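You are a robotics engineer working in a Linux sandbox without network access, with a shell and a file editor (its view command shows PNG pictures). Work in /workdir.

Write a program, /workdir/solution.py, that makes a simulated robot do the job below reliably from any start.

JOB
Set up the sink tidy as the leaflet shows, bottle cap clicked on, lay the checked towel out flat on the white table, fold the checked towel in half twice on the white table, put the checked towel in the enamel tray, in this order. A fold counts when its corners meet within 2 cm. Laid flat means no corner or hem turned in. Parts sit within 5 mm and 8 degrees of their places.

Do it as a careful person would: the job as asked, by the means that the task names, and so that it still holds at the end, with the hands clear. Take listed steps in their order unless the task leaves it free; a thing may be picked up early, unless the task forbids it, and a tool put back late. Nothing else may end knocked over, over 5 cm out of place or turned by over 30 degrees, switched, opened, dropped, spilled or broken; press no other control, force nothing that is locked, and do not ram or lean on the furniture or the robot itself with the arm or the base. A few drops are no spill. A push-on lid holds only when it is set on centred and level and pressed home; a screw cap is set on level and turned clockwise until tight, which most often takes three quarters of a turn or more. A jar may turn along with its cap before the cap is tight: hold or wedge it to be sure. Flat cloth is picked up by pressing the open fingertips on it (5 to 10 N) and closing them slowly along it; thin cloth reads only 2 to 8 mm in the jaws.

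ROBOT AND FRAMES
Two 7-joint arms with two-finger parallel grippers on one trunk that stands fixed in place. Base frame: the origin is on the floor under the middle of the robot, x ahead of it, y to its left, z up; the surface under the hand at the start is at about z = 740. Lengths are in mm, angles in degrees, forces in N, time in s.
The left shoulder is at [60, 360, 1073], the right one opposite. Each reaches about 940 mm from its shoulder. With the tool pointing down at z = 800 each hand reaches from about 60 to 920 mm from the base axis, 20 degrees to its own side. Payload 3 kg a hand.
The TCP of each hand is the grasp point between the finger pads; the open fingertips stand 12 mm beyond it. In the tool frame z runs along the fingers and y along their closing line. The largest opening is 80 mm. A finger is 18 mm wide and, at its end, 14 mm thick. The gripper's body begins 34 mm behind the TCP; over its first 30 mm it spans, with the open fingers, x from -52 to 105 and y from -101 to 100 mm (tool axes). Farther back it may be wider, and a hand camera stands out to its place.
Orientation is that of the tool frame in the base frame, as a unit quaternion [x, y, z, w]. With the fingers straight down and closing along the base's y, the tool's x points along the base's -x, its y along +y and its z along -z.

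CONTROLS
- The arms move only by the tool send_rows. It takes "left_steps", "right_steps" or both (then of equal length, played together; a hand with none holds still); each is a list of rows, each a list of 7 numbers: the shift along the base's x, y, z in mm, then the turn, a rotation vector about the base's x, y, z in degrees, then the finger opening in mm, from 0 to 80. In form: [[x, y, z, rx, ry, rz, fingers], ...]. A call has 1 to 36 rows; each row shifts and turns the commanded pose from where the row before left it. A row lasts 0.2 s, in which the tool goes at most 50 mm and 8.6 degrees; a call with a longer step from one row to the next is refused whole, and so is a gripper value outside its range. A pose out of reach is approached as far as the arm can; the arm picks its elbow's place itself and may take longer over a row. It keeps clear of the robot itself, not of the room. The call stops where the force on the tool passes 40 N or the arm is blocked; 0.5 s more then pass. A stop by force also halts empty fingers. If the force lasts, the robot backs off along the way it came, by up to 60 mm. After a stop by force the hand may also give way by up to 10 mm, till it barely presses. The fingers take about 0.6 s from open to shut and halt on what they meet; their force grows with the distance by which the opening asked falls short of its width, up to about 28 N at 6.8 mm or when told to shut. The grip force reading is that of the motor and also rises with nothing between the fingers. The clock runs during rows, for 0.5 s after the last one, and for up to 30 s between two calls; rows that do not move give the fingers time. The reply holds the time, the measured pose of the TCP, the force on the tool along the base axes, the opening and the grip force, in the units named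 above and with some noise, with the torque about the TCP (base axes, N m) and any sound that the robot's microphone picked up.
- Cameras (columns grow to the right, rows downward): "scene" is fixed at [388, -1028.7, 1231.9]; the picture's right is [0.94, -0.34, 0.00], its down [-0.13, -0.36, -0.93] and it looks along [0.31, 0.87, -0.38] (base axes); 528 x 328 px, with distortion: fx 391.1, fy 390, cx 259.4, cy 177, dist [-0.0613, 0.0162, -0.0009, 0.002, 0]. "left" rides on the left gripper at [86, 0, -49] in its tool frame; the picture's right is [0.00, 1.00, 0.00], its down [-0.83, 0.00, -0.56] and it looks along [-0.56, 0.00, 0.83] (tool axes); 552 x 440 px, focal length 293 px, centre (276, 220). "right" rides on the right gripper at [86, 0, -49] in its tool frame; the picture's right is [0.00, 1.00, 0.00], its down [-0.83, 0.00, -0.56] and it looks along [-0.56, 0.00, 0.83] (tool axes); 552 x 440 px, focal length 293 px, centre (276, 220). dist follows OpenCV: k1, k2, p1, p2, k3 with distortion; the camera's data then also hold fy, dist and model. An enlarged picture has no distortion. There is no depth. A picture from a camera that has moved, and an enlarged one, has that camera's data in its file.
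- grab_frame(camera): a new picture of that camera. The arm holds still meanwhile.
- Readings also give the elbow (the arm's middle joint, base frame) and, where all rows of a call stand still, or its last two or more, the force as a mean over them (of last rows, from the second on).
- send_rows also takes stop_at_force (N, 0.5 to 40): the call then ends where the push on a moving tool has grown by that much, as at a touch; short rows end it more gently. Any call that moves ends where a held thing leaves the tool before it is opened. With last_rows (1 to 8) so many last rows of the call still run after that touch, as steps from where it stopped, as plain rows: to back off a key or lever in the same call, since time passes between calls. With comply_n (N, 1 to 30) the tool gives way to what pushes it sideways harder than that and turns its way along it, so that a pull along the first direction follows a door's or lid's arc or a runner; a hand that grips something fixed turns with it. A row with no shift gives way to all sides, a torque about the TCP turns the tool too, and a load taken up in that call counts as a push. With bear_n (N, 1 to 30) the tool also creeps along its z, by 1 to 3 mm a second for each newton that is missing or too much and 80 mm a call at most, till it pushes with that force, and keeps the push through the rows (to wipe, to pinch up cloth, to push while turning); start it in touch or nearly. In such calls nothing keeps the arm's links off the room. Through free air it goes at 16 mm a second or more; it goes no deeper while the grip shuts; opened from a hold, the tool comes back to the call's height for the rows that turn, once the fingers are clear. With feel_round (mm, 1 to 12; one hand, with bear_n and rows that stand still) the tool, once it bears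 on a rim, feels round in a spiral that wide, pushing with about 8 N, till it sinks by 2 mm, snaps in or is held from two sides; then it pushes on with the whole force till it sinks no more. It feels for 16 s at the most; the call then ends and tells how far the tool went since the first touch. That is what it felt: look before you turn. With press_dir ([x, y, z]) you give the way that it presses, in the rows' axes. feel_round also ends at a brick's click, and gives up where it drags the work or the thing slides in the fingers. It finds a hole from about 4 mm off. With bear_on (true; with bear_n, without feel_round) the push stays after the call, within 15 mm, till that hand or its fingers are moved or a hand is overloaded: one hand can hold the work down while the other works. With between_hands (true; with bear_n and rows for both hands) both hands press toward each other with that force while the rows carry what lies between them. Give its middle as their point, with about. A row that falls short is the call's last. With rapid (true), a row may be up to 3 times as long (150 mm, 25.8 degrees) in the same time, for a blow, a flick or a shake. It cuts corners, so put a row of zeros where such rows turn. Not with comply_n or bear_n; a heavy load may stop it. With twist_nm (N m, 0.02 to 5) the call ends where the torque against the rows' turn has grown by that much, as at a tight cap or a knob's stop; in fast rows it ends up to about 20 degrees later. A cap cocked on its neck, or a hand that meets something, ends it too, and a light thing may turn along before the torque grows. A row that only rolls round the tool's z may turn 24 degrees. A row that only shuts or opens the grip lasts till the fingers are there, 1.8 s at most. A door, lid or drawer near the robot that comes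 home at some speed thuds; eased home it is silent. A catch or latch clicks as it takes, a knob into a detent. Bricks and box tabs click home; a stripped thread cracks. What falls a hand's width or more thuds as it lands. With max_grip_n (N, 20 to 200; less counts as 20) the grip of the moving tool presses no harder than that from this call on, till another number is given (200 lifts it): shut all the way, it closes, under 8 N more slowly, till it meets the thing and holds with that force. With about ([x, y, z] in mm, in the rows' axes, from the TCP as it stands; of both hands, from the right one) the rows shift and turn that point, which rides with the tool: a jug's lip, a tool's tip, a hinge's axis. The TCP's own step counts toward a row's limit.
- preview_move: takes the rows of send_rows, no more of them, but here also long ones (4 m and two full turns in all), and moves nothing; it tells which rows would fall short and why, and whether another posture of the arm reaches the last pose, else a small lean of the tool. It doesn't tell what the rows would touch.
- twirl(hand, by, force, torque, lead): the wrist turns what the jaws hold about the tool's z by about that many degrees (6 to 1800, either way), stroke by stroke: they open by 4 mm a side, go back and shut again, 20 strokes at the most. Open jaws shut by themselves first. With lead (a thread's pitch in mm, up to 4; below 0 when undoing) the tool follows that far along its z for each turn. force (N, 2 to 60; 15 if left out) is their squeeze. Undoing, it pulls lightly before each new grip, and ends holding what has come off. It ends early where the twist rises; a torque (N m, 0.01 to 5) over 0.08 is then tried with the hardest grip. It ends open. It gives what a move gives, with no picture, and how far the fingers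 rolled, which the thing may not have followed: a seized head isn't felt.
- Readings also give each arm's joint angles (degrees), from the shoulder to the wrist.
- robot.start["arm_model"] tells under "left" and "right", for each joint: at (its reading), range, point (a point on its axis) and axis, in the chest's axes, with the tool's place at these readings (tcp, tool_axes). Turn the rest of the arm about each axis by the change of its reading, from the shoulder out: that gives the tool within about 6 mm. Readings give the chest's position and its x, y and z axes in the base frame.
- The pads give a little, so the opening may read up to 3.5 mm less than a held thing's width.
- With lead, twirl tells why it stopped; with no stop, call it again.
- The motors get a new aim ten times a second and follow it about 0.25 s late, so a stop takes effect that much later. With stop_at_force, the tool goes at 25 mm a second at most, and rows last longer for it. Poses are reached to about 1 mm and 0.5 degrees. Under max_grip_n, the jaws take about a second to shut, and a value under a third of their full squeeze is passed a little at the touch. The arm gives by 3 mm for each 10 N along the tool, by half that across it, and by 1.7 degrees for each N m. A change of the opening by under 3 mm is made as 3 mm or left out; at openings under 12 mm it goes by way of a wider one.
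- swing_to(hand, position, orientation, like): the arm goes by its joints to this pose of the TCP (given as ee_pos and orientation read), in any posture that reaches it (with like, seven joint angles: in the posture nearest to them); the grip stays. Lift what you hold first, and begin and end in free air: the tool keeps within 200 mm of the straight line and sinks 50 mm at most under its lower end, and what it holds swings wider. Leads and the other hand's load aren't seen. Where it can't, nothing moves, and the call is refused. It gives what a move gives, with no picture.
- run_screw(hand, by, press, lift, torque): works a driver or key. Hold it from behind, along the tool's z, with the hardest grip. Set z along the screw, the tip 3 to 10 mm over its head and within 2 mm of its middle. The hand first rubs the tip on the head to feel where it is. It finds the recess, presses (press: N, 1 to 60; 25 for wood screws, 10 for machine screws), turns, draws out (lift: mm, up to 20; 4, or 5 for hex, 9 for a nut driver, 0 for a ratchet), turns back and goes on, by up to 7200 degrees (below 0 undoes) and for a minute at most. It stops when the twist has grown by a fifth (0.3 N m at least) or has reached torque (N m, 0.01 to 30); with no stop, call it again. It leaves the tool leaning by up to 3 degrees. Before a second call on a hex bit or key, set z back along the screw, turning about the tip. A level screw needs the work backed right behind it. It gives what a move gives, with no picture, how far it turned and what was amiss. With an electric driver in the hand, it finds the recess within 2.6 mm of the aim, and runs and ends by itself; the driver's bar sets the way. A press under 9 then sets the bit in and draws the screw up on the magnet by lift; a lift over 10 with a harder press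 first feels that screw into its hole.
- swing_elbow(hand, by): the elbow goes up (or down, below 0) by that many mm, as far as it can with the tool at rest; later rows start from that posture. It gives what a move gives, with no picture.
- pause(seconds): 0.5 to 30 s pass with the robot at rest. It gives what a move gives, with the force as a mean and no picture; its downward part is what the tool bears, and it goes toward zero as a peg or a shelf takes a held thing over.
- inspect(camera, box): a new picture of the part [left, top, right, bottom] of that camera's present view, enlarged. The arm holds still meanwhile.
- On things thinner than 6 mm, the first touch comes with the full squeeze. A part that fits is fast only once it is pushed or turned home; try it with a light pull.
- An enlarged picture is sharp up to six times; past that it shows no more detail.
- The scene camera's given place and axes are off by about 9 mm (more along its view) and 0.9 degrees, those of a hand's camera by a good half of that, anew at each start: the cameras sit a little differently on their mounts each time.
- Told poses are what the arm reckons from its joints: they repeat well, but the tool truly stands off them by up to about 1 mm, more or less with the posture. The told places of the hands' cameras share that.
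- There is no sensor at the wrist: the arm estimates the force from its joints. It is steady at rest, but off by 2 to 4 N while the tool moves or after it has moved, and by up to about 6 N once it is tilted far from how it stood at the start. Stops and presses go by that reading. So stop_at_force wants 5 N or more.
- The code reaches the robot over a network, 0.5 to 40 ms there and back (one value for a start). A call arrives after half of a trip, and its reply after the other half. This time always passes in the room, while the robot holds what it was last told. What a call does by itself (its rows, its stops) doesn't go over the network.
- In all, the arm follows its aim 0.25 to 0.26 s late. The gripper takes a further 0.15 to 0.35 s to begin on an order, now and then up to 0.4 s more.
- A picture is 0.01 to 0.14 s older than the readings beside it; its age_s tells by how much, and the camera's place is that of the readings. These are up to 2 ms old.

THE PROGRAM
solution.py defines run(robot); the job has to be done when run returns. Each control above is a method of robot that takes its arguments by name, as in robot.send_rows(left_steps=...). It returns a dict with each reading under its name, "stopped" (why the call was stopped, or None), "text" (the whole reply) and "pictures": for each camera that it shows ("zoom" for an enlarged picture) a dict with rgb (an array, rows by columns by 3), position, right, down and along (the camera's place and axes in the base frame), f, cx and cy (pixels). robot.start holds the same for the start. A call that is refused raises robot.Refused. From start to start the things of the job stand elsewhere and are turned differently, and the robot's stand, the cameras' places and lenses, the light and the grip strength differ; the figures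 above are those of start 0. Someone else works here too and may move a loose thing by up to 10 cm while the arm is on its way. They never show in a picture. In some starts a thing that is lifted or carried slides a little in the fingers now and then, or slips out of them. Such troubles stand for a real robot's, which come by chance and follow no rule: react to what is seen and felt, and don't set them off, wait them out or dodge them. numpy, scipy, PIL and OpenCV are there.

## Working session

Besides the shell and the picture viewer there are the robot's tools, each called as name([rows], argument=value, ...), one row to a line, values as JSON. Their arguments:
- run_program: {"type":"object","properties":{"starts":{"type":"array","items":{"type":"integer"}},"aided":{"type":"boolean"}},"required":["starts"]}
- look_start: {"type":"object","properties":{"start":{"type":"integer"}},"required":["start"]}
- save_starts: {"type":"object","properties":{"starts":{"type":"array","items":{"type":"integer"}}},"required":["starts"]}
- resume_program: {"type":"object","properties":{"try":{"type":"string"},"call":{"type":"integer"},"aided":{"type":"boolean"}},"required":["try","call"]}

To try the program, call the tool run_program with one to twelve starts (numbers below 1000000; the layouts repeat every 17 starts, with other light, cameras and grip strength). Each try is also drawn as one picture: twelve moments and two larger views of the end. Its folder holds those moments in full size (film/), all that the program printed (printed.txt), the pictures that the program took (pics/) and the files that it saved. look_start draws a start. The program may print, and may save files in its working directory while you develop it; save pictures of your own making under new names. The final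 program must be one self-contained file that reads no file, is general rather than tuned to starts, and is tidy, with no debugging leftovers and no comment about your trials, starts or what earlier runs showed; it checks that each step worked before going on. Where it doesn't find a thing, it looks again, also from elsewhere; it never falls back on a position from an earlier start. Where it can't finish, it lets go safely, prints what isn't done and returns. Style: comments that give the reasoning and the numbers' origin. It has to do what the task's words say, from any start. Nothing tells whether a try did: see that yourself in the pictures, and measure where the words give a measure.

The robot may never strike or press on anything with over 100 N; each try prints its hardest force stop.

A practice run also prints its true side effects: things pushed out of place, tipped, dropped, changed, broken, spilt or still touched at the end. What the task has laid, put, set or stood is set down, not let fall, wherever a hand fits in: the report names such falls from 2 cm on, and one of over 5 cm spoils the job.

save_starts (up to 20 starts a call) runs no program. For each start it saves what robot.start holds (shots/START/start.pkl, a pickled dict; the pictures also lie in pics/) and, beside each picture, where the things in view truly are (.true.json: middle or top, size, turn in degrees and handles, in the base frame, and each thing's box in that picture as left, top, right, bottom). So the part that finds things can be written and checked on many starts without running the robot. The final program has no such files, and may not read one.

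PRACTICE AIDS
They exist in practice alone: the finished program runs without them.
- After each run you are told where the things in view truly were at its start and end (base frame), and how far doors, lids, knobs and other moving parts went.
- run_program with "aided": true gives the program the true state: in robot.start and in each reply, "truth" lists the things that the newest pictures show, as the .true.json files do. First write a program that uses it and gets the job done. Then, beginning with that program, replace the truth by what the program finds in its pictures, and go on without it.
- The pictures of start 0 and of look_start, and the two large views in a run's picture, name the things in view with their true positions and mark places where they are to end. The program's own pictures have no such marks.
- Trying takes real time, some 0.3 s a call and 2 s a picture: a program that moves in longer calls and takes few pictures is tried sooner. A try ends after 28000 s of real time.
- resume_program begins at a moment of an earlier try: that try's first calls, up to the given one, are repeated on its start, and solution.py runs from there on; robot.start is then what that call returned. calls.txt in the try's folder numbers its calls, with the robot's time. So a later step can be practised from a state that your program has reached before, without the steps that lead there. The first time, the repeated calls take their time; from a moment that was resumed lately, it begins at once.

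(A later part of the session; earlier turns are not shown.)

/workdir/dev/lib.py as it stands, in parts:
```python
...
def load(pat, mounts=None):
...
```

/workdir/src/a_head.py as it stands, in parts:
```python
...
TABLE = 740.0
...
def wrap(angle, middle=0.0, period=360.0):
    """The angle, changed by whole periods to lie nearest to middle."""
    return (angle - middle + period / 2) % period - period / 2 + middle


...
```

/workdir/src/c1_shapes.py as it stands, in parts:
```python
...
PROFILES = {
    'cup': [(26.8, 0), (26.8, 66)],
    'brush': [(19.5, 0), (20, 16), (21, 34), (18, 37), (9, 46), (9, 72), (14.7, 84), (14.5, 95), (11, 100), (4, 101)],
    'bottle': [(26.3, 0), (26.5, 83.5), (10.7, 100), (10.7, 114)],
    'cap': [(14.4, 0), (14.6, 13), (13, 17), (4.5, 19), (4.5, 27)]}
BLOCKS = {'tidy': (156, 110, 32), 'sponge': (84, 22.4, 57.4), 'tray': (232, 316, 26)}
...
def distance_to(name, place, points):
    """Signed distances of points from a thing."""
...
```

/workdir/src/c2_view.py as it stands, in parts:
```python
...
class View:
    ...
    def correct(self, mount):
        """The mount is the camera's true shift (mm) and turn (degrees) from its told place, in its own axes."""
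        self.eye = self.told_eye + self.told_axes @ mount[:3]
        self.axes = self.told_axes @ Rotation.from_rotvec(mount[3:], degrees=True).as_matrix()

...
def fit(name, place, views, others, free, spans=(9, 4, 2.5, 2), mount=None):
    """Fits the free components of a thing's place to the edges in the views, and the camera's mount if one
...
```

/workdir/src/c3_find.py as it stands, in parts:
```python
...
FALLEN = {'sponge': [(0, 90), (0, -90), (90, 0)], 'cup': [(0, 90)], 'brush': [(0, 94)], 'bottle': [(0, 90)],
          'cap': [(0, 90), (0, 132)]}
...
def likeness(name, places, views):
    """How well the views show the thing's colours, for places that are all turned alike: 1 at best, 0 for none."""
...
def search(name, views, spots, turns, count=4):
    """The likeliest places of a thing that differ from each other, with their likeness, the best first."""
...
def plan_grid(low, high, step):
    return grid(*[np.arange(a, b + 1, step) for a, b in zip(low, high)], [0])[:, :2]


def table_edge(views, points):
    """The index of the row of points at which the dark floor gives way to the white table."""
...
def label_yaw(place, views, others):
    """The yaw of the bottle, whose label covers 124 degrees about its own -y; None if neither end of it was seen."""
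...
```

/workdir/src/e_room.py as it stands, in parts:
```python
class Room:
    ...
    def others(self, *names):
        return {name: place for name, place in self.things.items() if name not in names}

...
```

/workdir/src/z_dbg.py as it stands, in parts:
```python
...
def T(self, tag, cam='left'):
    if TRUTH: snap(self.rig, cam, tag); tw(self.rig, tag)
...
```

run_program(starts=[17,18,19,20,21,22,23,24,25,26,27,28], aided=true)

```text
start 17: the program ran to its end; ended at 40 s after 29 calls; force stops 0; side effects: none; picture: runs/051_start17/film.png
truly, at the start (base frame, mm): sink tidy middle [501.0, -283.0, 756.0], turned 154.0 degrees; dish sponge middle [700.0, -323.0, 769.0], turned -46.0 degrees; brush cup middle [405.0, -141.0, 773.0], turned -103.0 degrees; pot brush middle [437.0, -440.0, 790.0], turned 97.0 degrees; soap bottle middle [525.0, -425.0, 797.0], turned -146.0 degrees; bottle cap middle [484.0, -151.0, 753.0], turned 22.0 degrees; checked towel middle [544.0, 117.0, 753.0], its own corners [[408.0, -19.0, 741.0], [729.0, 38.0, 741.0], [683.0, 244.0, 741.0], [356.0, 197.0, 741.0]], 39% lying open; white table top [675.0, 70.0, 740.0], turned 90.0 degrees; towel tray top [580.0, 491.0, 744.0], turned -74.0 degrees; sink tidy leaflet middle [865.0, -259.0, 873.0], turned -86.0 degrees; enamel tray middle [580.0, 491.0, 754.0], turned -74.0 degrees
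truly, at the end (base frame, mm): sink tidy middle [501.0, -283.0, 756.0], turned 154.0 degrees; dish sponge middle [700.0, -323.0, 769.0], turned -46.0 degrees; brush cup middle [405.0, -141.0, 773.0], turned -103.0 degrees; pot brush middle [437.0, -440.0, 790.0], turned 97.0 degrees; soap bottle middle [525.0, -425.0, 797.0], turned -146.0 degrees; bottle cap middle [484.0, -151.0, 753.0], turned 22.0 degrees; checked towel middle [544.0, 117.0, 753.0], its own corners [[408.0, -19.0, 741.0], [729.0, 38.0, 741.0], [683.0, 244.0, 741.0], [356.0, 197.0, 741.0]], 39% lying open; white table top [675.0, 70.0, 740.0], turned 90.0 degrees; towel tray top [580.0, 491.0, 744.0], turned -74.0 degrees; enamel tray middle [580.0, 491.0, 754.0], turned -74.0 degrees

start 18: the program ran to its end; ended at 43 s after 31 calls; force stops 0; side effects: none; picture: runs/051_start18/film.png
truly, at the start (base frame, mm): sink tidy middle [646.0, -353.0, 756.0], turned 104.0 degrees; dish sponge middle [804.0, -208.0, 769.0], turned 76.0 degrees; brush cup middle [484.0, -126.0, 773.0], turned 142.0 degrees; pot brush middle [471.0, -431.0, 790.0], turned -110.0 degrees; soap bottle middle [797.0, -317.0, 797.0], turned 29.0 degrees; bottle cap middle [691.0, -201.0, 753.0], turned 121.0 degrees; checked towel middle [659.0, 128.0, 753.0], its own corners [[506.0, 11.0, 741.0], [832.0, 25.0, 741.0], [812.0, 240.0, 743.0], [484.0, 232.0, 741.0]], 39% lying open; white table top [775.0, 70.0, 740.0], turned 90.0 degrees; towel tray top [650.0, 488.0, 744.0], turned -78.0 degrees; enamel tray middle [650.0, 488.0, 754.0], turned -78.0 degrees
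truly, at the end (base frame, mm): sink tidy middle [646.0, -353.0, 756.0], turned 104.0 degrees; dish sponge middle [804.0, -208.0, 769.0], turned 76.0 degrees; brush cup middle [484.0, -126.0, 773.0], turned 142.0 degrees; pot brush middle [471.0, -431.0, 790.0], turned -110.0 degrees; soap bottle middle [797.0, -317.0, 797.0], turned 29.0 degrees; bottle cap middle [691.0, -201.0, 753.0], turned 121.0 degrees; checked towel middle [659.0, 128.0, 753.0], its own corners [[506.0, 11.0, 741.0], [832.0, 25.0, 741.0], [812.0, 240.0, 743.0], [484.0, 232.0, 741.0]], 39% lying open; white table top [775.0, 70.0, 740.0], turned 90.0 degrees; towel tray top [650.0, 488.0, 744.0], turned -78.0 degrees; enamel tray middle [650.0, 488.0, 754.0], turned -78.0 degrees

start 19: the program ran to its end; ended at 44 s after 31 calls; force stops 0; side effects: none; picture: runs/051_start19/film.png
truly, at the start (base frame, mm): sink tidy middle [609.0, -203.0, 756.0], turned 89.0 degrees; dish sponge middle [761.0, -268.0, 769.0], turned 138.0 degrees; brush cup middle [544.0, -384.0, 773.0], turned -134.0 degrees; pot brush middle [626.0, -448.0, 790.0], turned -7.0 degrees; soap bottle middle [770.0, -157.0, 797.0], turned -179.0 degrees; bottle cap middle [458.0, -405.0, 753.0], turned -19.0 degrees; checked towel middle [654.0, 69.0, 753.0], its own corners [[467.0, 23.0, 741.0], [771.0, -95.0, 741.0], [839.0, 110.0, 742.0], [535.0, 234.0, 741.0]], 40% lying open; white table top [775.0, 70.0, 740.0], turned 90.0 degrees; towel tray top [747.0, 500.0, 744.0], turned -79.0 degrees
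truly, at the end (base frame, mm): sink tidy middle [609.0, -203.0, 756.0], turned 89.0 degrees; dish sponge middle [761.0, -268.0, 769.0], turned 138.0 degrees; brush cup middle [544.0, -384.0, 773.0], turned -134.0 degrees; pot brush middle [626.0, -448.0, 790.0], turned -7.0 degrees; soap bottle middle [770.0, -157.0, 797.0], turned -179.0 degrees; bottle cap middle [458.0, -405.0, 753.0], turned -19.0 degrees; checked towel middle [654.0, 69.0, 753.0], its own corners [[467.0, 23.0, 741.0], [771.0, -95.0, 741.0], [839.0, 110.0, 742.0], [535.0, 234.0, 741.0]], 40% lying open; white table top [775.0, 70.0, 740.0], turned 90.0 degrees; towel tray top [747.0, 500.0, 744.0], turned -79.0 degrees; enamel tray middle [747.0, 500.0, 754.0], turned -79.0 degrees

start 20: the program ran to its end; ended at 42 s after 31 calls; force stops 0; side effects: none; picture: runs/051_start20/film.png
truly, at the start (base frame, mm): sink tidy middle [547.0, -189.0, 756.0], turned -180.0 degrees; dish sponge middle [768.0, -227.0, 769.0], turned 130.0 degrees; brush cup middle [463.0, -427.0, 773.0], turned 123.0 degrees; pot brush middle [809.0, -451.0, 790.0], turned 165.0 degrees; soap bottle middle [595.0, -325.0, 797.0], turned 81.0 degrees; bottle cap middle [475.0, -540.0, 753.0], turned -65.0 degrees; checked towel middle [700.0, 41.0, 753.0], its own corners [[542.0, -69.0, 741.0], [868.0, -70.0, 741.0], [861.0, 142.0, 743.0], [530.0, 152.0, 741.0]], 39% lying open; white table top [775.0, 20.0, 740.0], turned 90.0 degrees; towel tray top [684.0, 377.0, 744.0], turned -90.0 degrees; enamel tray middle [684.0, 377.0, 754.0], turned -90.0 degrees
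truly, at the end (base frame, mm): sink tidy middle [547.0, -189.0, 756.0], turned -180.0 degrees; dish sponge middle [768.0, -227.0, 769.0], turned 130.0 degrees; brush cup middle [463.0, -427.0, 773.0], turned 123.0 degrees; pot brush middle [809.0, -451.0, 790.0], turned 165.0 degrees; soap bottle middle [595.0, -325.0, 797.0], turned 81.0 degrees; bottle cap middle [475.0, -540.0, 753.0], turned -65.0 degrees; checked towel middle [700.0, 41.0, 753.0], its own corners [[542.0, -69.0, 741.0], [868.0, -70.0, 741.0], [861.0, 142.0, 743.0], [530.0, 152.0, 741.0]], 39% lying open; white table top [775.0, 20.0, 740.0], turned 90.0 degrees; towel tray top [684.0, 377.0, 744.0], turned -90.0 degrees; enamel tray middle [684.0, 377.0, 754.0], turned -90.0 degrees

start 21: the program ran to its end; ended at 42 s after 30 calls; force stops 0; side effects: none; picture: runs/051_start21/film.png
truly, at the start (base frame, mm): sink tidy middle [568.0, -382.0, 756.0], turned -89.0 degrees; dish sponge middle [447.0, -419.0, 769.0], turned 113.0 degrees; brush cup middle [608.0, -208.0, 773.0], turned 59.0 degrees; pot brush middle [591.0, -505.0, 790.0], turned 111.0 degrees; soap bottle middle [777.0, -445.0, 797.0], turned -57.0 degrees; bottle cap middle [786.0, -341.0, 753.0], turned 35.0 degrees; checked towel middle [617.0, 6.0, 753.0], its own corners [[466.0, -114.0, 741.0], [791.0, -97.0, 741.0], [768.0, 119.0, 743.0], [440.0, 108.0, 741.0]], 40% lying open; white table top [775.0, 20.0, 740.0], turned 90.0 degrees; towel tray top [621.0, 330.0, 744.0], turned -92.0 degrees; enamel tray middle [621.0, 330.0, 754.0], turned -92.0 degrees
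truly, at the end (base frame, mm): sink tidy middle [568.0, -382.0, 756.0], turned -89.0 degrees; dish sponge middle [447.0, -419.0, 769.0], turned 113.0 degrees; brush cup middle [608.0, -208.0, 773.0], turned 59.0 degrees; pot brush middle [591.0, -505.0, 790.0], turned 111.0 degrees; soap bottle middle [777.0, -445.0, 797.0], turned -57.0 degrees; bottle cap middle [786.0, -341.0, 753.0], turned 35.0 degrees; checked towel middle [617.0, 6.0, 753.0], its own corners [[466.0, -114.0, 741.0], [791.0, -97.0, 741.0], [768.0, 119.0, 743.0], [440.0, 108.0, 741.0]], 40% lying open; white table top [775.0, 20.0, 740.0], turned 90.0 degrees; towel tray top [621.0, 330.0, 744.0], turned -92.0 degrees; enamel tray middle [621.0, 330.0, 754.0], turned -92.0 degrees

start 22: the program ran to its end; ended at 42 s after 30 calls; force stops 0; side effects: none; picture: runs/051_start22/film.png
truly, at the start (base frame, mm): sink tidy middle [578.0, -408.0, 756.0], turned -125.0 degrees; dish sponge middle [714.0, -125.0, 769.0], turned -78.0 degrees; brush cup middle [398.0, -261.0, 773.0], turned -160.0 degrees; pot brush middle [499.0, -164.0, 790.0], turned -48.0 degrees; soap bottle middle [594.0, -224.0, 797.0], turned 150.0 degrees; bottle cap middle [346.0, -396.0, 753.0], turned 93.0 degrees; checked towel middle [568.0, 117.0, 753.0], its own corners [[387.0, 52.0, 741.0], [702.0, -34.0, 741.0], [747.0, 177.0, 747.0], [433.0, 268.0, 741.0]], 39% lying open; white table top [675.0, 70.0, 740.0], turned 90.0 degrees; towel tray top [567.0, 452.0, 744.0], turned -97.0 degrees; sink tidy leaflet middle [869.0, -265.0, 873.0], turned -87.0 degrees; enamel tray middle [567.0, 452.0, 754.0], turned -97.0 degrees
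truly, at the end (base frame, mm): sink tidy middle [578.0, -408.0, 756.0], turned -125.0 degrees; dish sponge middle [714.0, -125.0, 769.0], turned -78.0 degrees; brush cup middle [398.0, -261.0, 773.0], turned -160.0 degrees; pot brush middle [499.0, -164.0, 790.0], turned -48.0 degrees; soap bottle middle [594.0, -224.0, 797.0], turned 150.0 degrees; bottle cap middle [346.0, -396.0, 753.0], turned 93.0 degrees; checked towel middle [568.0, 117.0, 753.0], its own corners [[387.0, 52.0, 741.0], [702.0, -34.0, 741.0], [747.0, 177.0, 747.0], [433.0, 268.0, 741.0]], 39% lying open; white table top [675.0, 70.0, 740.0], turned 90.0 degrees; towel tray top [567.0, 452.0, 744.0], turned -97.0 degrees; enamel tray middle [567.0, 452.0, 754.0], turned -97.0 degrees

start 23: the program ran to its end; ended at 40 s after 29 calls; force stops 0; side effects: none; picture: runs/051_start23/film.png
truly, at the start (base frame, mm): sink tidy middle [513.0, -355.0, 756.0], turned 58.0 degrees; dish sponge middle [580.0, -150.0, 769.0], turned -112.0 degrees; brush cup middle [467.0, -193.0, 773.0], turned 142.0 degrees; pot brush middle [305.0, -273.0, 790.0], turned 16.0 degrees; soap bottle middle [678.0, -315.0, 797.0], turned 2.0 degrees; bottle cap middle [367.0, -187.0, 753.0], turned -106.0 degrees; checked towel middle [499.0, 157.0, 751.0], its own corners [[341.0, 42.0, 741.0], [667.0, 41.0, 741.0], [658.0, 255.0, 741.0], [327.0, 262.0, 741.0]], 43% lying open; white table top [625.0, 70.0, 740.0], turned 90.0 degrees; towel tray top [478.0, 461.0, 744.0], turned -69.0 degrees; sink tidy leaflet middle [842.0, -181.0, 873.0], turned -84.0 degrees; enamel tray middle [478.0, 461.0, 754.0], turned -69.0 degrees
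truly, at the end (base frame, mm): sink tidy middle [513.0, -355.0, 756.0], turned 58.0 degrees; dish sponge middle [580.0, -150.0, 769.0], turned -112.0 degrees; brush cup middle [467.0, -193.0, 773.0], turned 142.0 degrees; pot brush middle [305.0, -273.0, 790.0], turned 16.0 degrees; soap bottle middle [678.0, -315.0, 797.0], turned 2.0 degrees; bottle cap middle [367.0, -187.0, 753.0], turned -106.0 degrees; checked towel middle [499.0, 157.0, 751.0], its own corners [[341.0, 42.0, 741.0], [667.0, 41.0, 741.0], [658.0, 255.0, 741.0], [327.0, 262.0, 741.0]], 43% lying open; white table top [625.0, 70.0, 740.0], turned 90.0 degrees; towel tray top [478.0, 461.0, 744.0], turned -69.0 degrees; enamel tray middle [478.0, 461.0, 754.0], turned -69.0 degrees

start 24: the program ran to its end; ended at 39 s after 29 calls; force stops 0; side effects: none; picture: runs/051_start24/film.png
truly, at the start (base frame, mm): sink tidy middle [502.0, -379.0, 756.0], turned -31.0 degrees; dish sponge middle [674.0, -427.0, 769.0], turned 11.0 degrees; brush cup middle [532.0, -203.0, 773.0], turned -119.0 degrees; pot brush middle [433.0, -514.0, 790.0], turned 130.0 degrees; soap bottle middle [699.0, -209.0, 797.0], turned -104.0 degrees; bottle cap middle [742.0, -335.0, 753.0], turned -171.0 degrees; checked towel middle [579.0, 33.0, 753.0], its own corners [[400.0, -36.0, 741.0], [715.0, -116.0, 741.0], [758.0, 95.0, 746.0], [443.0, 183.0, 741.0]], 39% lying open; white table top [725.0, 20.0, 740.0], turned 90.0 degrees; towel tray top [568.0, 336.0, 744.0], turned -77.0 degrees; enamel tray middle [568.0, 336.0, 754.0], turned -77.0 degrees; sink tidy leaflet middle [947.0, -327.0, 873.0], turned -97.0 degrees
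truly, at the end (base frame, mm): sink tidy middle [502.0, -379.0, 756.0], turned -31.0 degrees; dish sponge middle [674.0, -427.0, 769.0], turned 11.0 degrees; brush cup middle [532.0, -203.0, 773.0], turned -119.0 degrees; pot brush middle [433.0, -514.0, 790.0], turned 130.0 degrees; soap bottle middle [699.0, -209.0, 797.0], turned -104.0 degrees; bottle cap middle [742.0, -335.0, 753.0], turned -171.0 degrees; checked towel middle [579.0, 33.0, 753.0], its own corners [[400.0, -36.0, 741.0], [715.0, -116.0, 741.0], [758.0, 95.0, 746.0], [443.0, 183.0, 741.0]], 39% lying open; white table top [725.0, 20.0, 740.0], turned 90.0 degrees; towel tray top [568.0, 336.0, 744.0], turned -77.0 degrees; enamel tray middle [568.0, 336.0, 754.0], turned -77.0 degrees

start 25: the program ran to its end; ended at 42 s after 30 calls; force stops 0; side effects: none; picture: runs/051_start25/film.png
truly, at the start (base frame, mm): sink tidy middle [617.0, -421.0, 756.0], turned -65.0 degrees; dish sponge middle [449.0, -502.0, 769.0], turned -77.0 degrees; brush cup middle [755.0, -194.0, 773.0], turned 9.0 degrees; pot brush middle [554.0, -262.0, 790.0], turned 135.0 degrees; soap bottle middle [860.0, -477.0, 797.0], turned -78.0 degrees; bottle cap middle [667.0, -173.0, 753.0], turned -171.0 degrees; checked towel middle [640.0, 93.0, 753.0], its own corners [[465.0, 13.0, 741.0], [785.0, -46.0, 741.0], [815.0, 166.0, 743.0], [493.0, 235.0, 741.0]], 39% lying open; white table top [775.0, 20.0, 740.0], turned 90.0 degrees; towel tray top [657.0, 356.0, 744.0], turned -101.0 degrees; enamel tray middle [657.0, 356.0, 754.0], turned -101.0 degrees
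truly, at the end (base frame, mm): sink tidy middle [617.0, -421.0, 756.0], turned -65.0 degrees; dish sponge middle [449.0, -502.0, 769.0], turned -77.0 degrees; brush cup middle [755.0, -194.0, 773.0], turned 9.0 degrees; pot brush middle [554.0, -262.0, 790.0], turned 135.0 degrees; soap bottle middle [860.0, -477.0, 797.0], turned -78.0 degrees; bottle cap middle [667.0, -173.0, 753.0], turned -171.0 degrees; checked towel middle [640.0, 93.0, 753.0], its own corners [[465.0, 13.0, 741.0], [785.0, -46.0, 741.0], [815.0, 166.0, 743.0], [493.0, 235.0, 741.0]], 39% lying open; white table top [775.0, 20.0, 740.0], turned 90.0 degrees; towel tray top [657.0, 356.0, 744.0], turned -101.0 degrees; enamel tray middle [657.0, 356.0, 754.0], turned -101.0 degrees

start 26: the program ran to its end; ended at 41 s after 30 calls; force stops 0; side effects: none; picture: runs/051_start26/film.png
truly, at the start (base frame, mm): sink tidy middle [607.0, -199.0, 756.0], turned 22.0 degrees; dish sponge middle [711.0, -361.0, 769.0], turned 92.0 degrees; brush cup middle [454.0, -204.0, 773.0], turned 21.0 degrees; pot brush middle [613.0, -357.0, 790.0], turned 174.0 degrees; soap bottle middle [570.0, -459.0, 797.0], turned 115.0 degrees; bottle cap middle [339.0, -458.0, 753.0], turned 97.0 degrees; checked towel middle [565.0, 65.0, 753.0], its own corners [[374.0, 39.0, 741.0], [664.0, -111.0, 741.0], [754.0, 87.0, 743.0], [465.0, 242.0, 741.0]], 39% lying open; white table top [675.0, 20.0, 740.0], turned 90.0 degrees; towel tray top [630.0, 354.0, 744.0], turned -98.0 degrees; enamel tray middle [630.0, 354.0, 754.0], turned -98.0 degrees; sink tidy leaflet middle [891.0, -318.0, 873.0], turned -80.0 degrees
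truly, at the end (base frame, mm): sink tidy middle [607.0, -199.0, 756.0], turned 22.0 degrees; dish sponge middle [711.0, -361.0, 769.0], turned 92.0 degrees; brush cup middle [454.0, -204.0, 773.0], turned 21.0 degrees; pot brush middle [613.0, -357.0, 790.0], turned 174.0 degrees; soap bottle middle [570.0, -459.0, 797.0], turned 115.0 degrees; bottle cap middle [339.0, -458.0, 753.0], turned 97.0 degrees; checked towel middle [565.0, 65.0, 753.0], its own corners [[374.0, 39.0, 741.0], [664.0, -111.0, 741.0], [754.0, 87.0, 743.0], [465.0, 242.0, 741.0]], 39% lying open; white table top [675.0, 20.0, 740.0], turned 90.0 degrees; towel tray top [630.0, 354.0, 744.0], turned -98.0 degrees; enamel tray middle [630.0, 354.0, 754.0], turned -98.0 degrees

start 27: the program ran to its end; ended at 43 s after 31 calls; force stops 0; side effects: none; picture: runs/051_start27/film.png
truly, at the start (base frame, mm): sink tidy middle [581.0, -275.0, 756.0], turned 75.0 degrees; dish sponge middle [733.0, -298.0, 769.0], turned -147.0 degrees; brush cup middle [833.0, -189.0, 773.0], turned 158.0 degrees; pot brush middle [667.0, -513.0, 790.0], turned 166.0 degrees; soap bottle middle [564.0, -446.0, 797.0], turned -83.0 degrees; bottle cap middle [598.0, -522.0, 753.0], turned 57.0 degrees; checked towel middle [678.0, 26.0, 753.0], its own corners [[527.0, -93.0, 741.0], [852.0, -76.0, 741.0], [831.0, 137.0, 742.0], [502.0, 128.0, 741.0]], 40% lying open; white table top [825.0, 20.0, 740.0], turned 90.0 degrees; towel tray top [690.0, 390.0, 744.0], turned -78.0 degrees; enamel tray middle [690.0, 390.0, 754.0], turned -78.0 degrees
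truly, at the end (base frame, mm): sink tidy middle [581.0, -275.0, 756.0], turned 75.0 degrees; dish sponge middle [733.0, -298.0, 769.0], turned -147.0 degrees; brush cup middle [833.0, -189.0, 773.0], turned 158.0 degrees; pot brush middle [667.0, -513.0, 790.0], turned 166.0 degrees; soap bottle middle [564.0, -446.0, 797.0], turned -83.0 degrees; bottle cap middle [598.0, -522.0, 753.0], turned 57.0 degrees; checked towel middle [678.0, 26.0, 753.0], its own corners [[527.0, -93.0, 741.0], [852.0, -76.0, 741.0], [831.0, 137.0, 742.0], [502.0, 128.0, 741.0]], 40% lying open; white table top [825.0, 20.0, 740.0], turned 90.0 degrees; towel tray top [690.0, 390.0, 744.0], turned -78.0 degrees; enamel tray middle [690.0, 390.0, 754.0], turned -78.0 degrees

start 28: the program ran to its end; ended at 43 s after 31 calls; force stops 0; side effects: none; picture: runs/051_start28/film.png
truly, at the start (base frame, mm): sink tidy middle [556.0, -380.0, 756.0], turned -90.0 degrees; dish sponge middle [619.0, -236.0, 769.0], turned 80.0 degrees; brush cup middle [526.0, -233.0, 773.0], turned -110.0 degrees; pot brush middle [516.0, -545.0, 790.0], turned 99.0 degrees; soap bottle middle [441.0, -412.0, 797.0], turned 74.0 degrees; bottle cap middle [587.0, -508.0, 753.0], turned -112.0 degrees; checked towel middle [628.0, 12.0, 753.0], its own corners [[480.0, -111.0, 741.0], [805.0, -85.0, 741.0], [780.0, 127.0, 742.0], [449.0, 109.0, 741.0]], 40% lying open; white table top [725.0, 20.0, 740.0], turned 90.0 degrees; towel tray top [669.0, 431.0, 744.0], turned -73.0 degrees; enamel tray middle [669.0, 431.0, 754.0], turned -73.0 degrees
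truly, at the end (base frame, mm): sink tidy middle [556.0, -380.0, 756.0], turned -90.0 degrees; dish sponge middle [619.0, -236.0, 769.0], turned 80.0 degrees; brush cup middle [526.0, -233.0, 773.0], turned -110.0 degrees; pot brush middle [516.0, -545.0, 790.0], turned 99.0 degrees; soap bottle middle [441.0, -412.0, 797.0], turned 74.0 degrees; bottle cap middle [587.0, -508.0, 753.0], turned -112.0 degrees; checked towel middle [628.0, 12.0, 753.0], its own corners [[480.0, -111.0, 741.0], [805.0, -85.0, 741.0], [780.0, 127.0, 742.0], [449.0, 109.0, 741.0]], 40% lying open; white table top [725.0, 20.0, 740.0], turned 90.0 degrees; towel tray top [669.0, 431.0, 744.0], turned -73.0 degrees; enamel tray middle [669.0, 431.0, 754.0], turned -73.0 degrees
```

```bash
cd /workdir; cat >> src/c3_find.py <<'E'


def locate(name, views, others, low, high, fallen=False):
    """The place of a thing whose middle lies between low and high, or None. The colours name a few places, and the
    edges decide between them."""
    spots = plan_grid(low, high, {'tidy': 10, 'tray': 16, 'sponge': 6}.get(name, 7 if fallen else 4))
    for other, place in others.items():
        spots = spots[distance_to(other, place, np.c_[spots, np.full(len(spots), TABLE + 5)]) > 8]
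    rests = [(0, 0)] + (FALLEN[name] if fallen else [])
    turns = np.array([(yaw, *rest) for rest in rests
                      for yaw in (range(0, 360, 15) if name in BLOCKS or any(rest) else [0])], float)
    best, merit = None, 1.0
    for place, like in search(name, views, spots, turns, 6 if fallen else 4) if len(spots) else []:
        if like > 0.25:
            place, met = fit(name, place, views, others, loose(name, place))
            like = likeness(name, place[None], views)[0]
            log('   ', name, place.round().tolist(), round(float(like), 2), round(met, 2))  #D
            if met > 0.5 and like + met > merit:
                best, merit = place, like + met
    return best


def loose(name, place):
    """The components of a resting thing's place that its outline tells."""
    return (0, 1, 3) if name in BLOCKS or place[4:].any() else (0, 1)


def locate_leaflet(views, front):
    """It stands at the back of the table, roughly facing the robot. Two rounds, the second finer."""
    place = np.array([front + 470, -250, TABLE, -90, 0, 0.0])
    for span, step, turn in (((140, 300), 10, 30), ((12, 12), 3, 6)):
        turns = np.array([(place[3] + yaw, 0, 0) for yaw in np.linspace(-turn, turn, 13)])
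        place, like = search('leaflet', views, plan_grid(place[:2] - span, place[:2] + span, step), turns, 1)[0]
    log('    leaflet', place.round().tolist(), round(float(like), 2))  #D
    return place if like > 0.45 else None
E
cat > tmp/t.py <<'E'
exec(open('/workdir/dev/lib.py').read())
L=pickle.load(open('/workdir/tmp/layouts.pkl','rb'))
LOG=[]
def log(*a): LOG.append(' '.join(map(str,a)))
for r in sorted(glob.glob(sys.argv[1])):
    LOG.clear(); t0=time.process_time()
    S=load(r+'/*_survey.pkl'); R=[v for v in S if v.hand=='right']; Lf=[v for v in S if v.hand=='left']
    O=load(r+'/*_tidy_orbit.pkl'); T={}; [T.update(v.T) for v in S+O]
    F=L[int(r.split('start')[1])%17]['F']
    xs=np.arange(150,560,1.5); front=xs[table_edge(R,np.dstack([*np.meshgrid(xs,np.arange(-480,-100,20),indexing='ij'),np.full((len(xs),19),TABLE)]))]
    ys=np.arange(-750,-400,1.5); side=ys[table_edge(R,np.dstack([*np.meshgrid(ys,front+np.arange(20,400,20),indexing='ij')[::-1],np.full((len(ys),19),TABLE)]))]
    K={}; K['leaflet']=locate_leaflet(R,front)
    low,high=(front+15,side+15),(K['leaflet'][0]+30,0)
    K['tidy']=locate('tidy',R,dict(K),low,high)
    m=np.zeros(6); K['tidy'],q=fit('tidy',K['tidy'],O,{'leaflet':K['leaflet']},(0,1,3),(16,9,4,2.5,2,2),m)
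    for v in R: v.correct(m)
    for n in ('bottle','sponge','brush','cap','cup'):
        p=locate(n,R+O,dict(K),low,high)
        if p is not None: K[n]=p
    y=label_yaw(K['bottle'],R+O,{k:K[k] for k in K if k!='bottle'})
    p=locate('tray',Lf,{},(front+100,200),(front+600,750)); 
    if p is not None: K['tray']=p
    e=lambda n: np.r_[(K[n]-T[n])[:2],wrap(K[n][3]-T[n][3],0,180 if n=='tray' else 360) if n not in PROFILES else []].round(1).tolist() if n in K else None
    print(r[5:],'F',front-F,side,*[f'{n} {e(n)}' for n in T],'label',y and wrap(y-T['bottle'][3]),round(time.process_time()-t0,1))
    if len(sys.argv)>2: print('\n'.join(LOG))
E
python3 tmp/t.py 'runs/051_start1[78]' v; python3 tmp/t.py 'runs/051_*'
```

```text
051_start17 F -4.0 -528.0 tidy [0.4, 0.1, 0.3] sponge [1.9, -0.5, 0.6] cup [0.2, 0.9] brush [0.6, -0.6] bottle [1.4, -0.6] cap [0.0, 0.6] tray [-1.8, 7.6, 0.7] leaflet [2.8, 2.7, 0.0] label 0.0 6.4
    leaflet [772.0, -263.0, 740.0, -86.0, 0.0, 0.0] 1.19
    tidy [502.0, -282.0, 740.0, 154.0, 0.0, 0.0] 0.94 0.83
    tidy [502.0, -282.0, 740.0, 334.0, 0.0, 0.0] 0.94 0.49
    tidy [503.0, -298.0, 740.0, 228.0, 0.0, 0.0] 0.43 0.24
    tidy [502.0, -281.0, 740.0, 17.0, 0.0, 0.0] 0.49 0.34
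    bottle [526.0, -426.0, 740.0, 0.0, 0.0, 0.0] 0.67 0.88
    sponge [702.0, -324.0, 740.0, 315.0, 0.0, 0.0] 0.71 0.85
    sponge [702.0, -324.0, 740.0, 135.0, 0.0, 0.0] 0.55 0.84
    sponge [701.0, -323.0, 740.0, 315.0, 0.0, 0.0] 0.7 0.84
    sponge [714.0, -336.0, 740.0, 314.0, 0.0, 0.0] 0.46 0.51
    brush [438.0, -441.0, 740.0, 0.0, 0.0, 0.0] 0.83 0.92
    brush [438.0, -441.0, 740.0, 0.0, 0.0, 0.0] 0.83 0.92
    brush [445.0, -421.0, 740.0, 0.0, 0.0, 0.0] 0.55 0.17
    cap [484.0, -150.0, 740.0, 0.0, 0.0, 0.0] 0.89 0.91
    cap [393.0, -123.0, 740.0, 0.0, 0.0, 0.0] 0.19 0.43
    cap [799.0, -463.0, 740.0, 0.0, 0.0, 0.0] -0.04 0.63
    cap [392.0, -104.0, 740.0, 0.0, 0.0, 0.0] 0.23 0.32
    cup [405.0, -140.0, 740.0, 0.0, 0.0, 0.0] 0.57 0.87
    cup [815.0, -485.0, 740.0, 0.0, 0.0, 0.0] 0.14 0.24
    cup [426.0, -158.0, 740.0, 0.0, 0.0, 0.0] 0.28 0.23
    cup [765.0, -146.0, 740.0, 0.0, 0.0, 0.0] 0.36 0.23
   label 214 3.82
    tray [578.0, 499.0, 740.0, 107.0, 0.0, 0.0] 0.78 0.59
    tray [578.0, 499.0, 740.0, 287.0, 0.0, 0.0] 0.78 0.58
    tray [533.0, 526.0, 740.0, 14.0, 0.0, 0.0] 0.45 0.27
    tray [533.0, 526.0, 740.0, 194.0, 0.0, 0.0] 0.45 0.26
051_start18 F -12.5 -529.5 tidy [-0.3, 1.0, -0.5] sponge [2.0, 2.9, -1.2] cup [-0.5, 2.6] brush [-0.9, 0.9] bottle [1.2, 1.0] cap [0.3, 1.7] tray [0.9, 2.1, 1.7] leaflet [10.3, 5.7, 2.0] label -1.0 6.4
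    leaflet [912.0, -200.0, 740.0, -84.0, 0.0, 0.0] 0.95
    tidy [647.0, -353.0, 740.0, 104.0, 0.0, 0.0] 0.82 0.56
    tidy [652.0, -352.0, 740.0, 283.0, 0.0, 0.0] 0.76 0.4
    tidy [682.0, -375.0, 740.0, 28.0, 0.0, 0.0] 0.22 0.26
    tidy [644.0, -343.0, 740.0, 103.0, 0.0, 0.0] 0.67 0.43
    bottle [798.0, -316.0, 740.0, 0.0, 0.0, 0.0] 0.69 0.91
    bottle [773.0, -319.0, 740.0, 0.0, 0.0, 0.0] 0.47 0.25
    sponge [806.0, -205.0, 740.0, 75.0, 0.0, 0.0] 0.65 0.93
    sponge [806.0, -205.0, 740.0, 255.0, 0.0, 0.0] 0.13 0.93
    sponge [808.0, -226.0, 740.0, 62.0, 0.0, 0.0] 0.31 0.21
    sponge [797.0, -247.0, 740.0, 239.0, 0.0, 0.0] 0.3 0.24
    brush [470.0, -430.0, 740.0, 0.0, 0.0, 0.0] 0.79 0.83
    brush [470.0, -430.0, 740.0, 0.0, 0.0, 0.0] 0.79 0.83
    brush [936.0, -354.0, 740.0, 0.0, 0.0, 0.0] 0.17 0.51
    cap [691.0, -199.0, 740.0, 0.0, 0.0, 0.0] 0.84 0.88
    cap [482.0, -89.0, 740.0, 0.0, 0.0, 0.0] 0.36 0.5
    cap [480.0, -88.0, 740.0, 0.0, 0.0, 0.0] 0.32 0.46
    cup [483.0, -123.0, 740.0, 0.0, 0.0, 0.0] 0.56 0.85
    cup [481.0, -140.0, 740.0, 0.0, 0.0, 0.0] 0.37 0.33
    cup [896.0, -88.0, 740.0, 0.0, 0.0, 0.0] 0.29 0.45
    cup [930.0, -386.0, 740.0, 0.0, 0.0, 0.0] 0.07 0.41
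   label 388 3.6
    tray [652.0, 488.0, 740.0, 104.0, 0.0, 0.0] 0.68 0.55
    tray [651.0, 490.0, 740.0, 284.0, 0.0, 0.0] 0.69 0.59
    tray [685.0, 535.0, 740.0, 14.0, 0.0, 0.0] 0.47 0.28
    tray [685.0, 535.0, 740.0, 194.0, 0.0, 0.0] 0.47 0.27
051_start17 F -4.0 -528.0 tidy [0.4, 0.1, 0.3] sponge [1.9, -0.5, 0.6] cup [0.2, 0.9] brush [0.6, -0.6] bottle [1.4, -0.6] cap [0.0, 0.6] tray [-1.8, 7.6, 0.7] leaflet [2.8, 2.7, 0.0] label 0.0 6.3
051_start18 F -12.5 -529.5 tidy [-0.3, 1.0, -0.5] sponge [2.0, 2.9, -1.2] cup [-0.5, 2.6] brush [-0.9, 0.9] bottle [1.2, 1.0] cap [0.3, 1.7] tray [0.9, 2.1, 1.7] leaflet [10.3, 5.7, 2.0] label -1.0 6.5
051_start19 F 2.5 -526.5 tidy [0.2, -0.4, 0.1] sponge [1.4, -1.2, 0.5] cup [-0.2, -1.4] brush [0.6, -1.0] bottle [1.2, 0.0] cap [-0.4, -0.8] tray None leaflet [5.5, 4.0, 0.0] label -1.0 6.1
051_start20 F -9.5 -583.5 tidy [-0.3, 0.0, 0.2] sponge [-0.3, -0.2, 2.1] cup [-1.2, -0.4] brush [0.3, -0.6] bottle [-0.8, -0.0] cap [-1.3, -0.2] tray [0.0, -2.4, 0.0] leaflet [-0.6, -4.0, 1.0] label -1.0 6.7
051_start21 F -8.0 -579.0 tidy [0.8, 0.3, 0.5] sponge [-0.3, 0.4, 1.0] cup [0.7, 1.7] brush [1.1, -0.2] bottle [2.0, 0.5] cap [1.6, 0.9] tray None leaflet [-2.4, 0.6, 1.0] label -1.0 6.3
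051_start22 F -7.0 -528.0 tidy [0.3, 0.4, -0.9] sponge [2.2, -0.2, -3.5] cup [-0.2, 4.1] brush [1.3, 2.7] bottle [1.7, 0.9] cap [-1.4, 2.4] tray None leaflet [-0.1, 3.0, -1.0] label None 5.7
051_start23 F -3.5 -525.0 tidy [-0.1, 1.1, -0.4] sponge [0.9, 2.2, 0.4] cup [-0.7, 2.3] brush [-2.9, 3.4] bottle [0.0, 0.6] cap [-1.2, 2.5] tray None leaflet [-0.0, 1.0, 0.0] label 0.0 6.0
051_start24 F -1.5 -579.0 tidy [-1.1, 0.4, -0.1] sponge [-0.5, 0.2, -0.4] cup [-1.0, 1.0] brush [-0.8, -0.2] bottle [-1.0, 0.5] cap [-0.3, -0.2] tray [-1.0, -3.5, 1.4] leaflet [-3.2, -4.7, 1.0] label 4.0 6.6
051_start25 F -3.5 -585.0 tidy [-0.1, -0.4, -0.1] sponge [-2.5, -0.9, -1.4] cup [1.6, 0.3] brush [-0.6, 1.1] bottle [2.2, -2.4] cap [0.4, 0.9] tray [3.0, -6.2, -0.5] leaflet [-0.7, -3.3, 0.0] label -6.0 6.0Traceback (most recent call last):
  File "/workdir/tmp/t.py", line 15, in <module>
    m=np.zeros(6); K['tidy'],q=fit('tidy',K['tidy'],O,{'leaflet':K['leaflet']},(0,1,3),(16,9,4,2.5,2,2),m)
                               ~~~^^^^^^^^^^^^^^^^^^^^^^^^^^^^^^^^^^^^^^^^^^^^^^^^^^^^^^^^^^^^^^^^^^^^^^^^
  File "c2_view", line 121, in fit
AttributeError: 'NoneType' object has no attribute 'copy'
```

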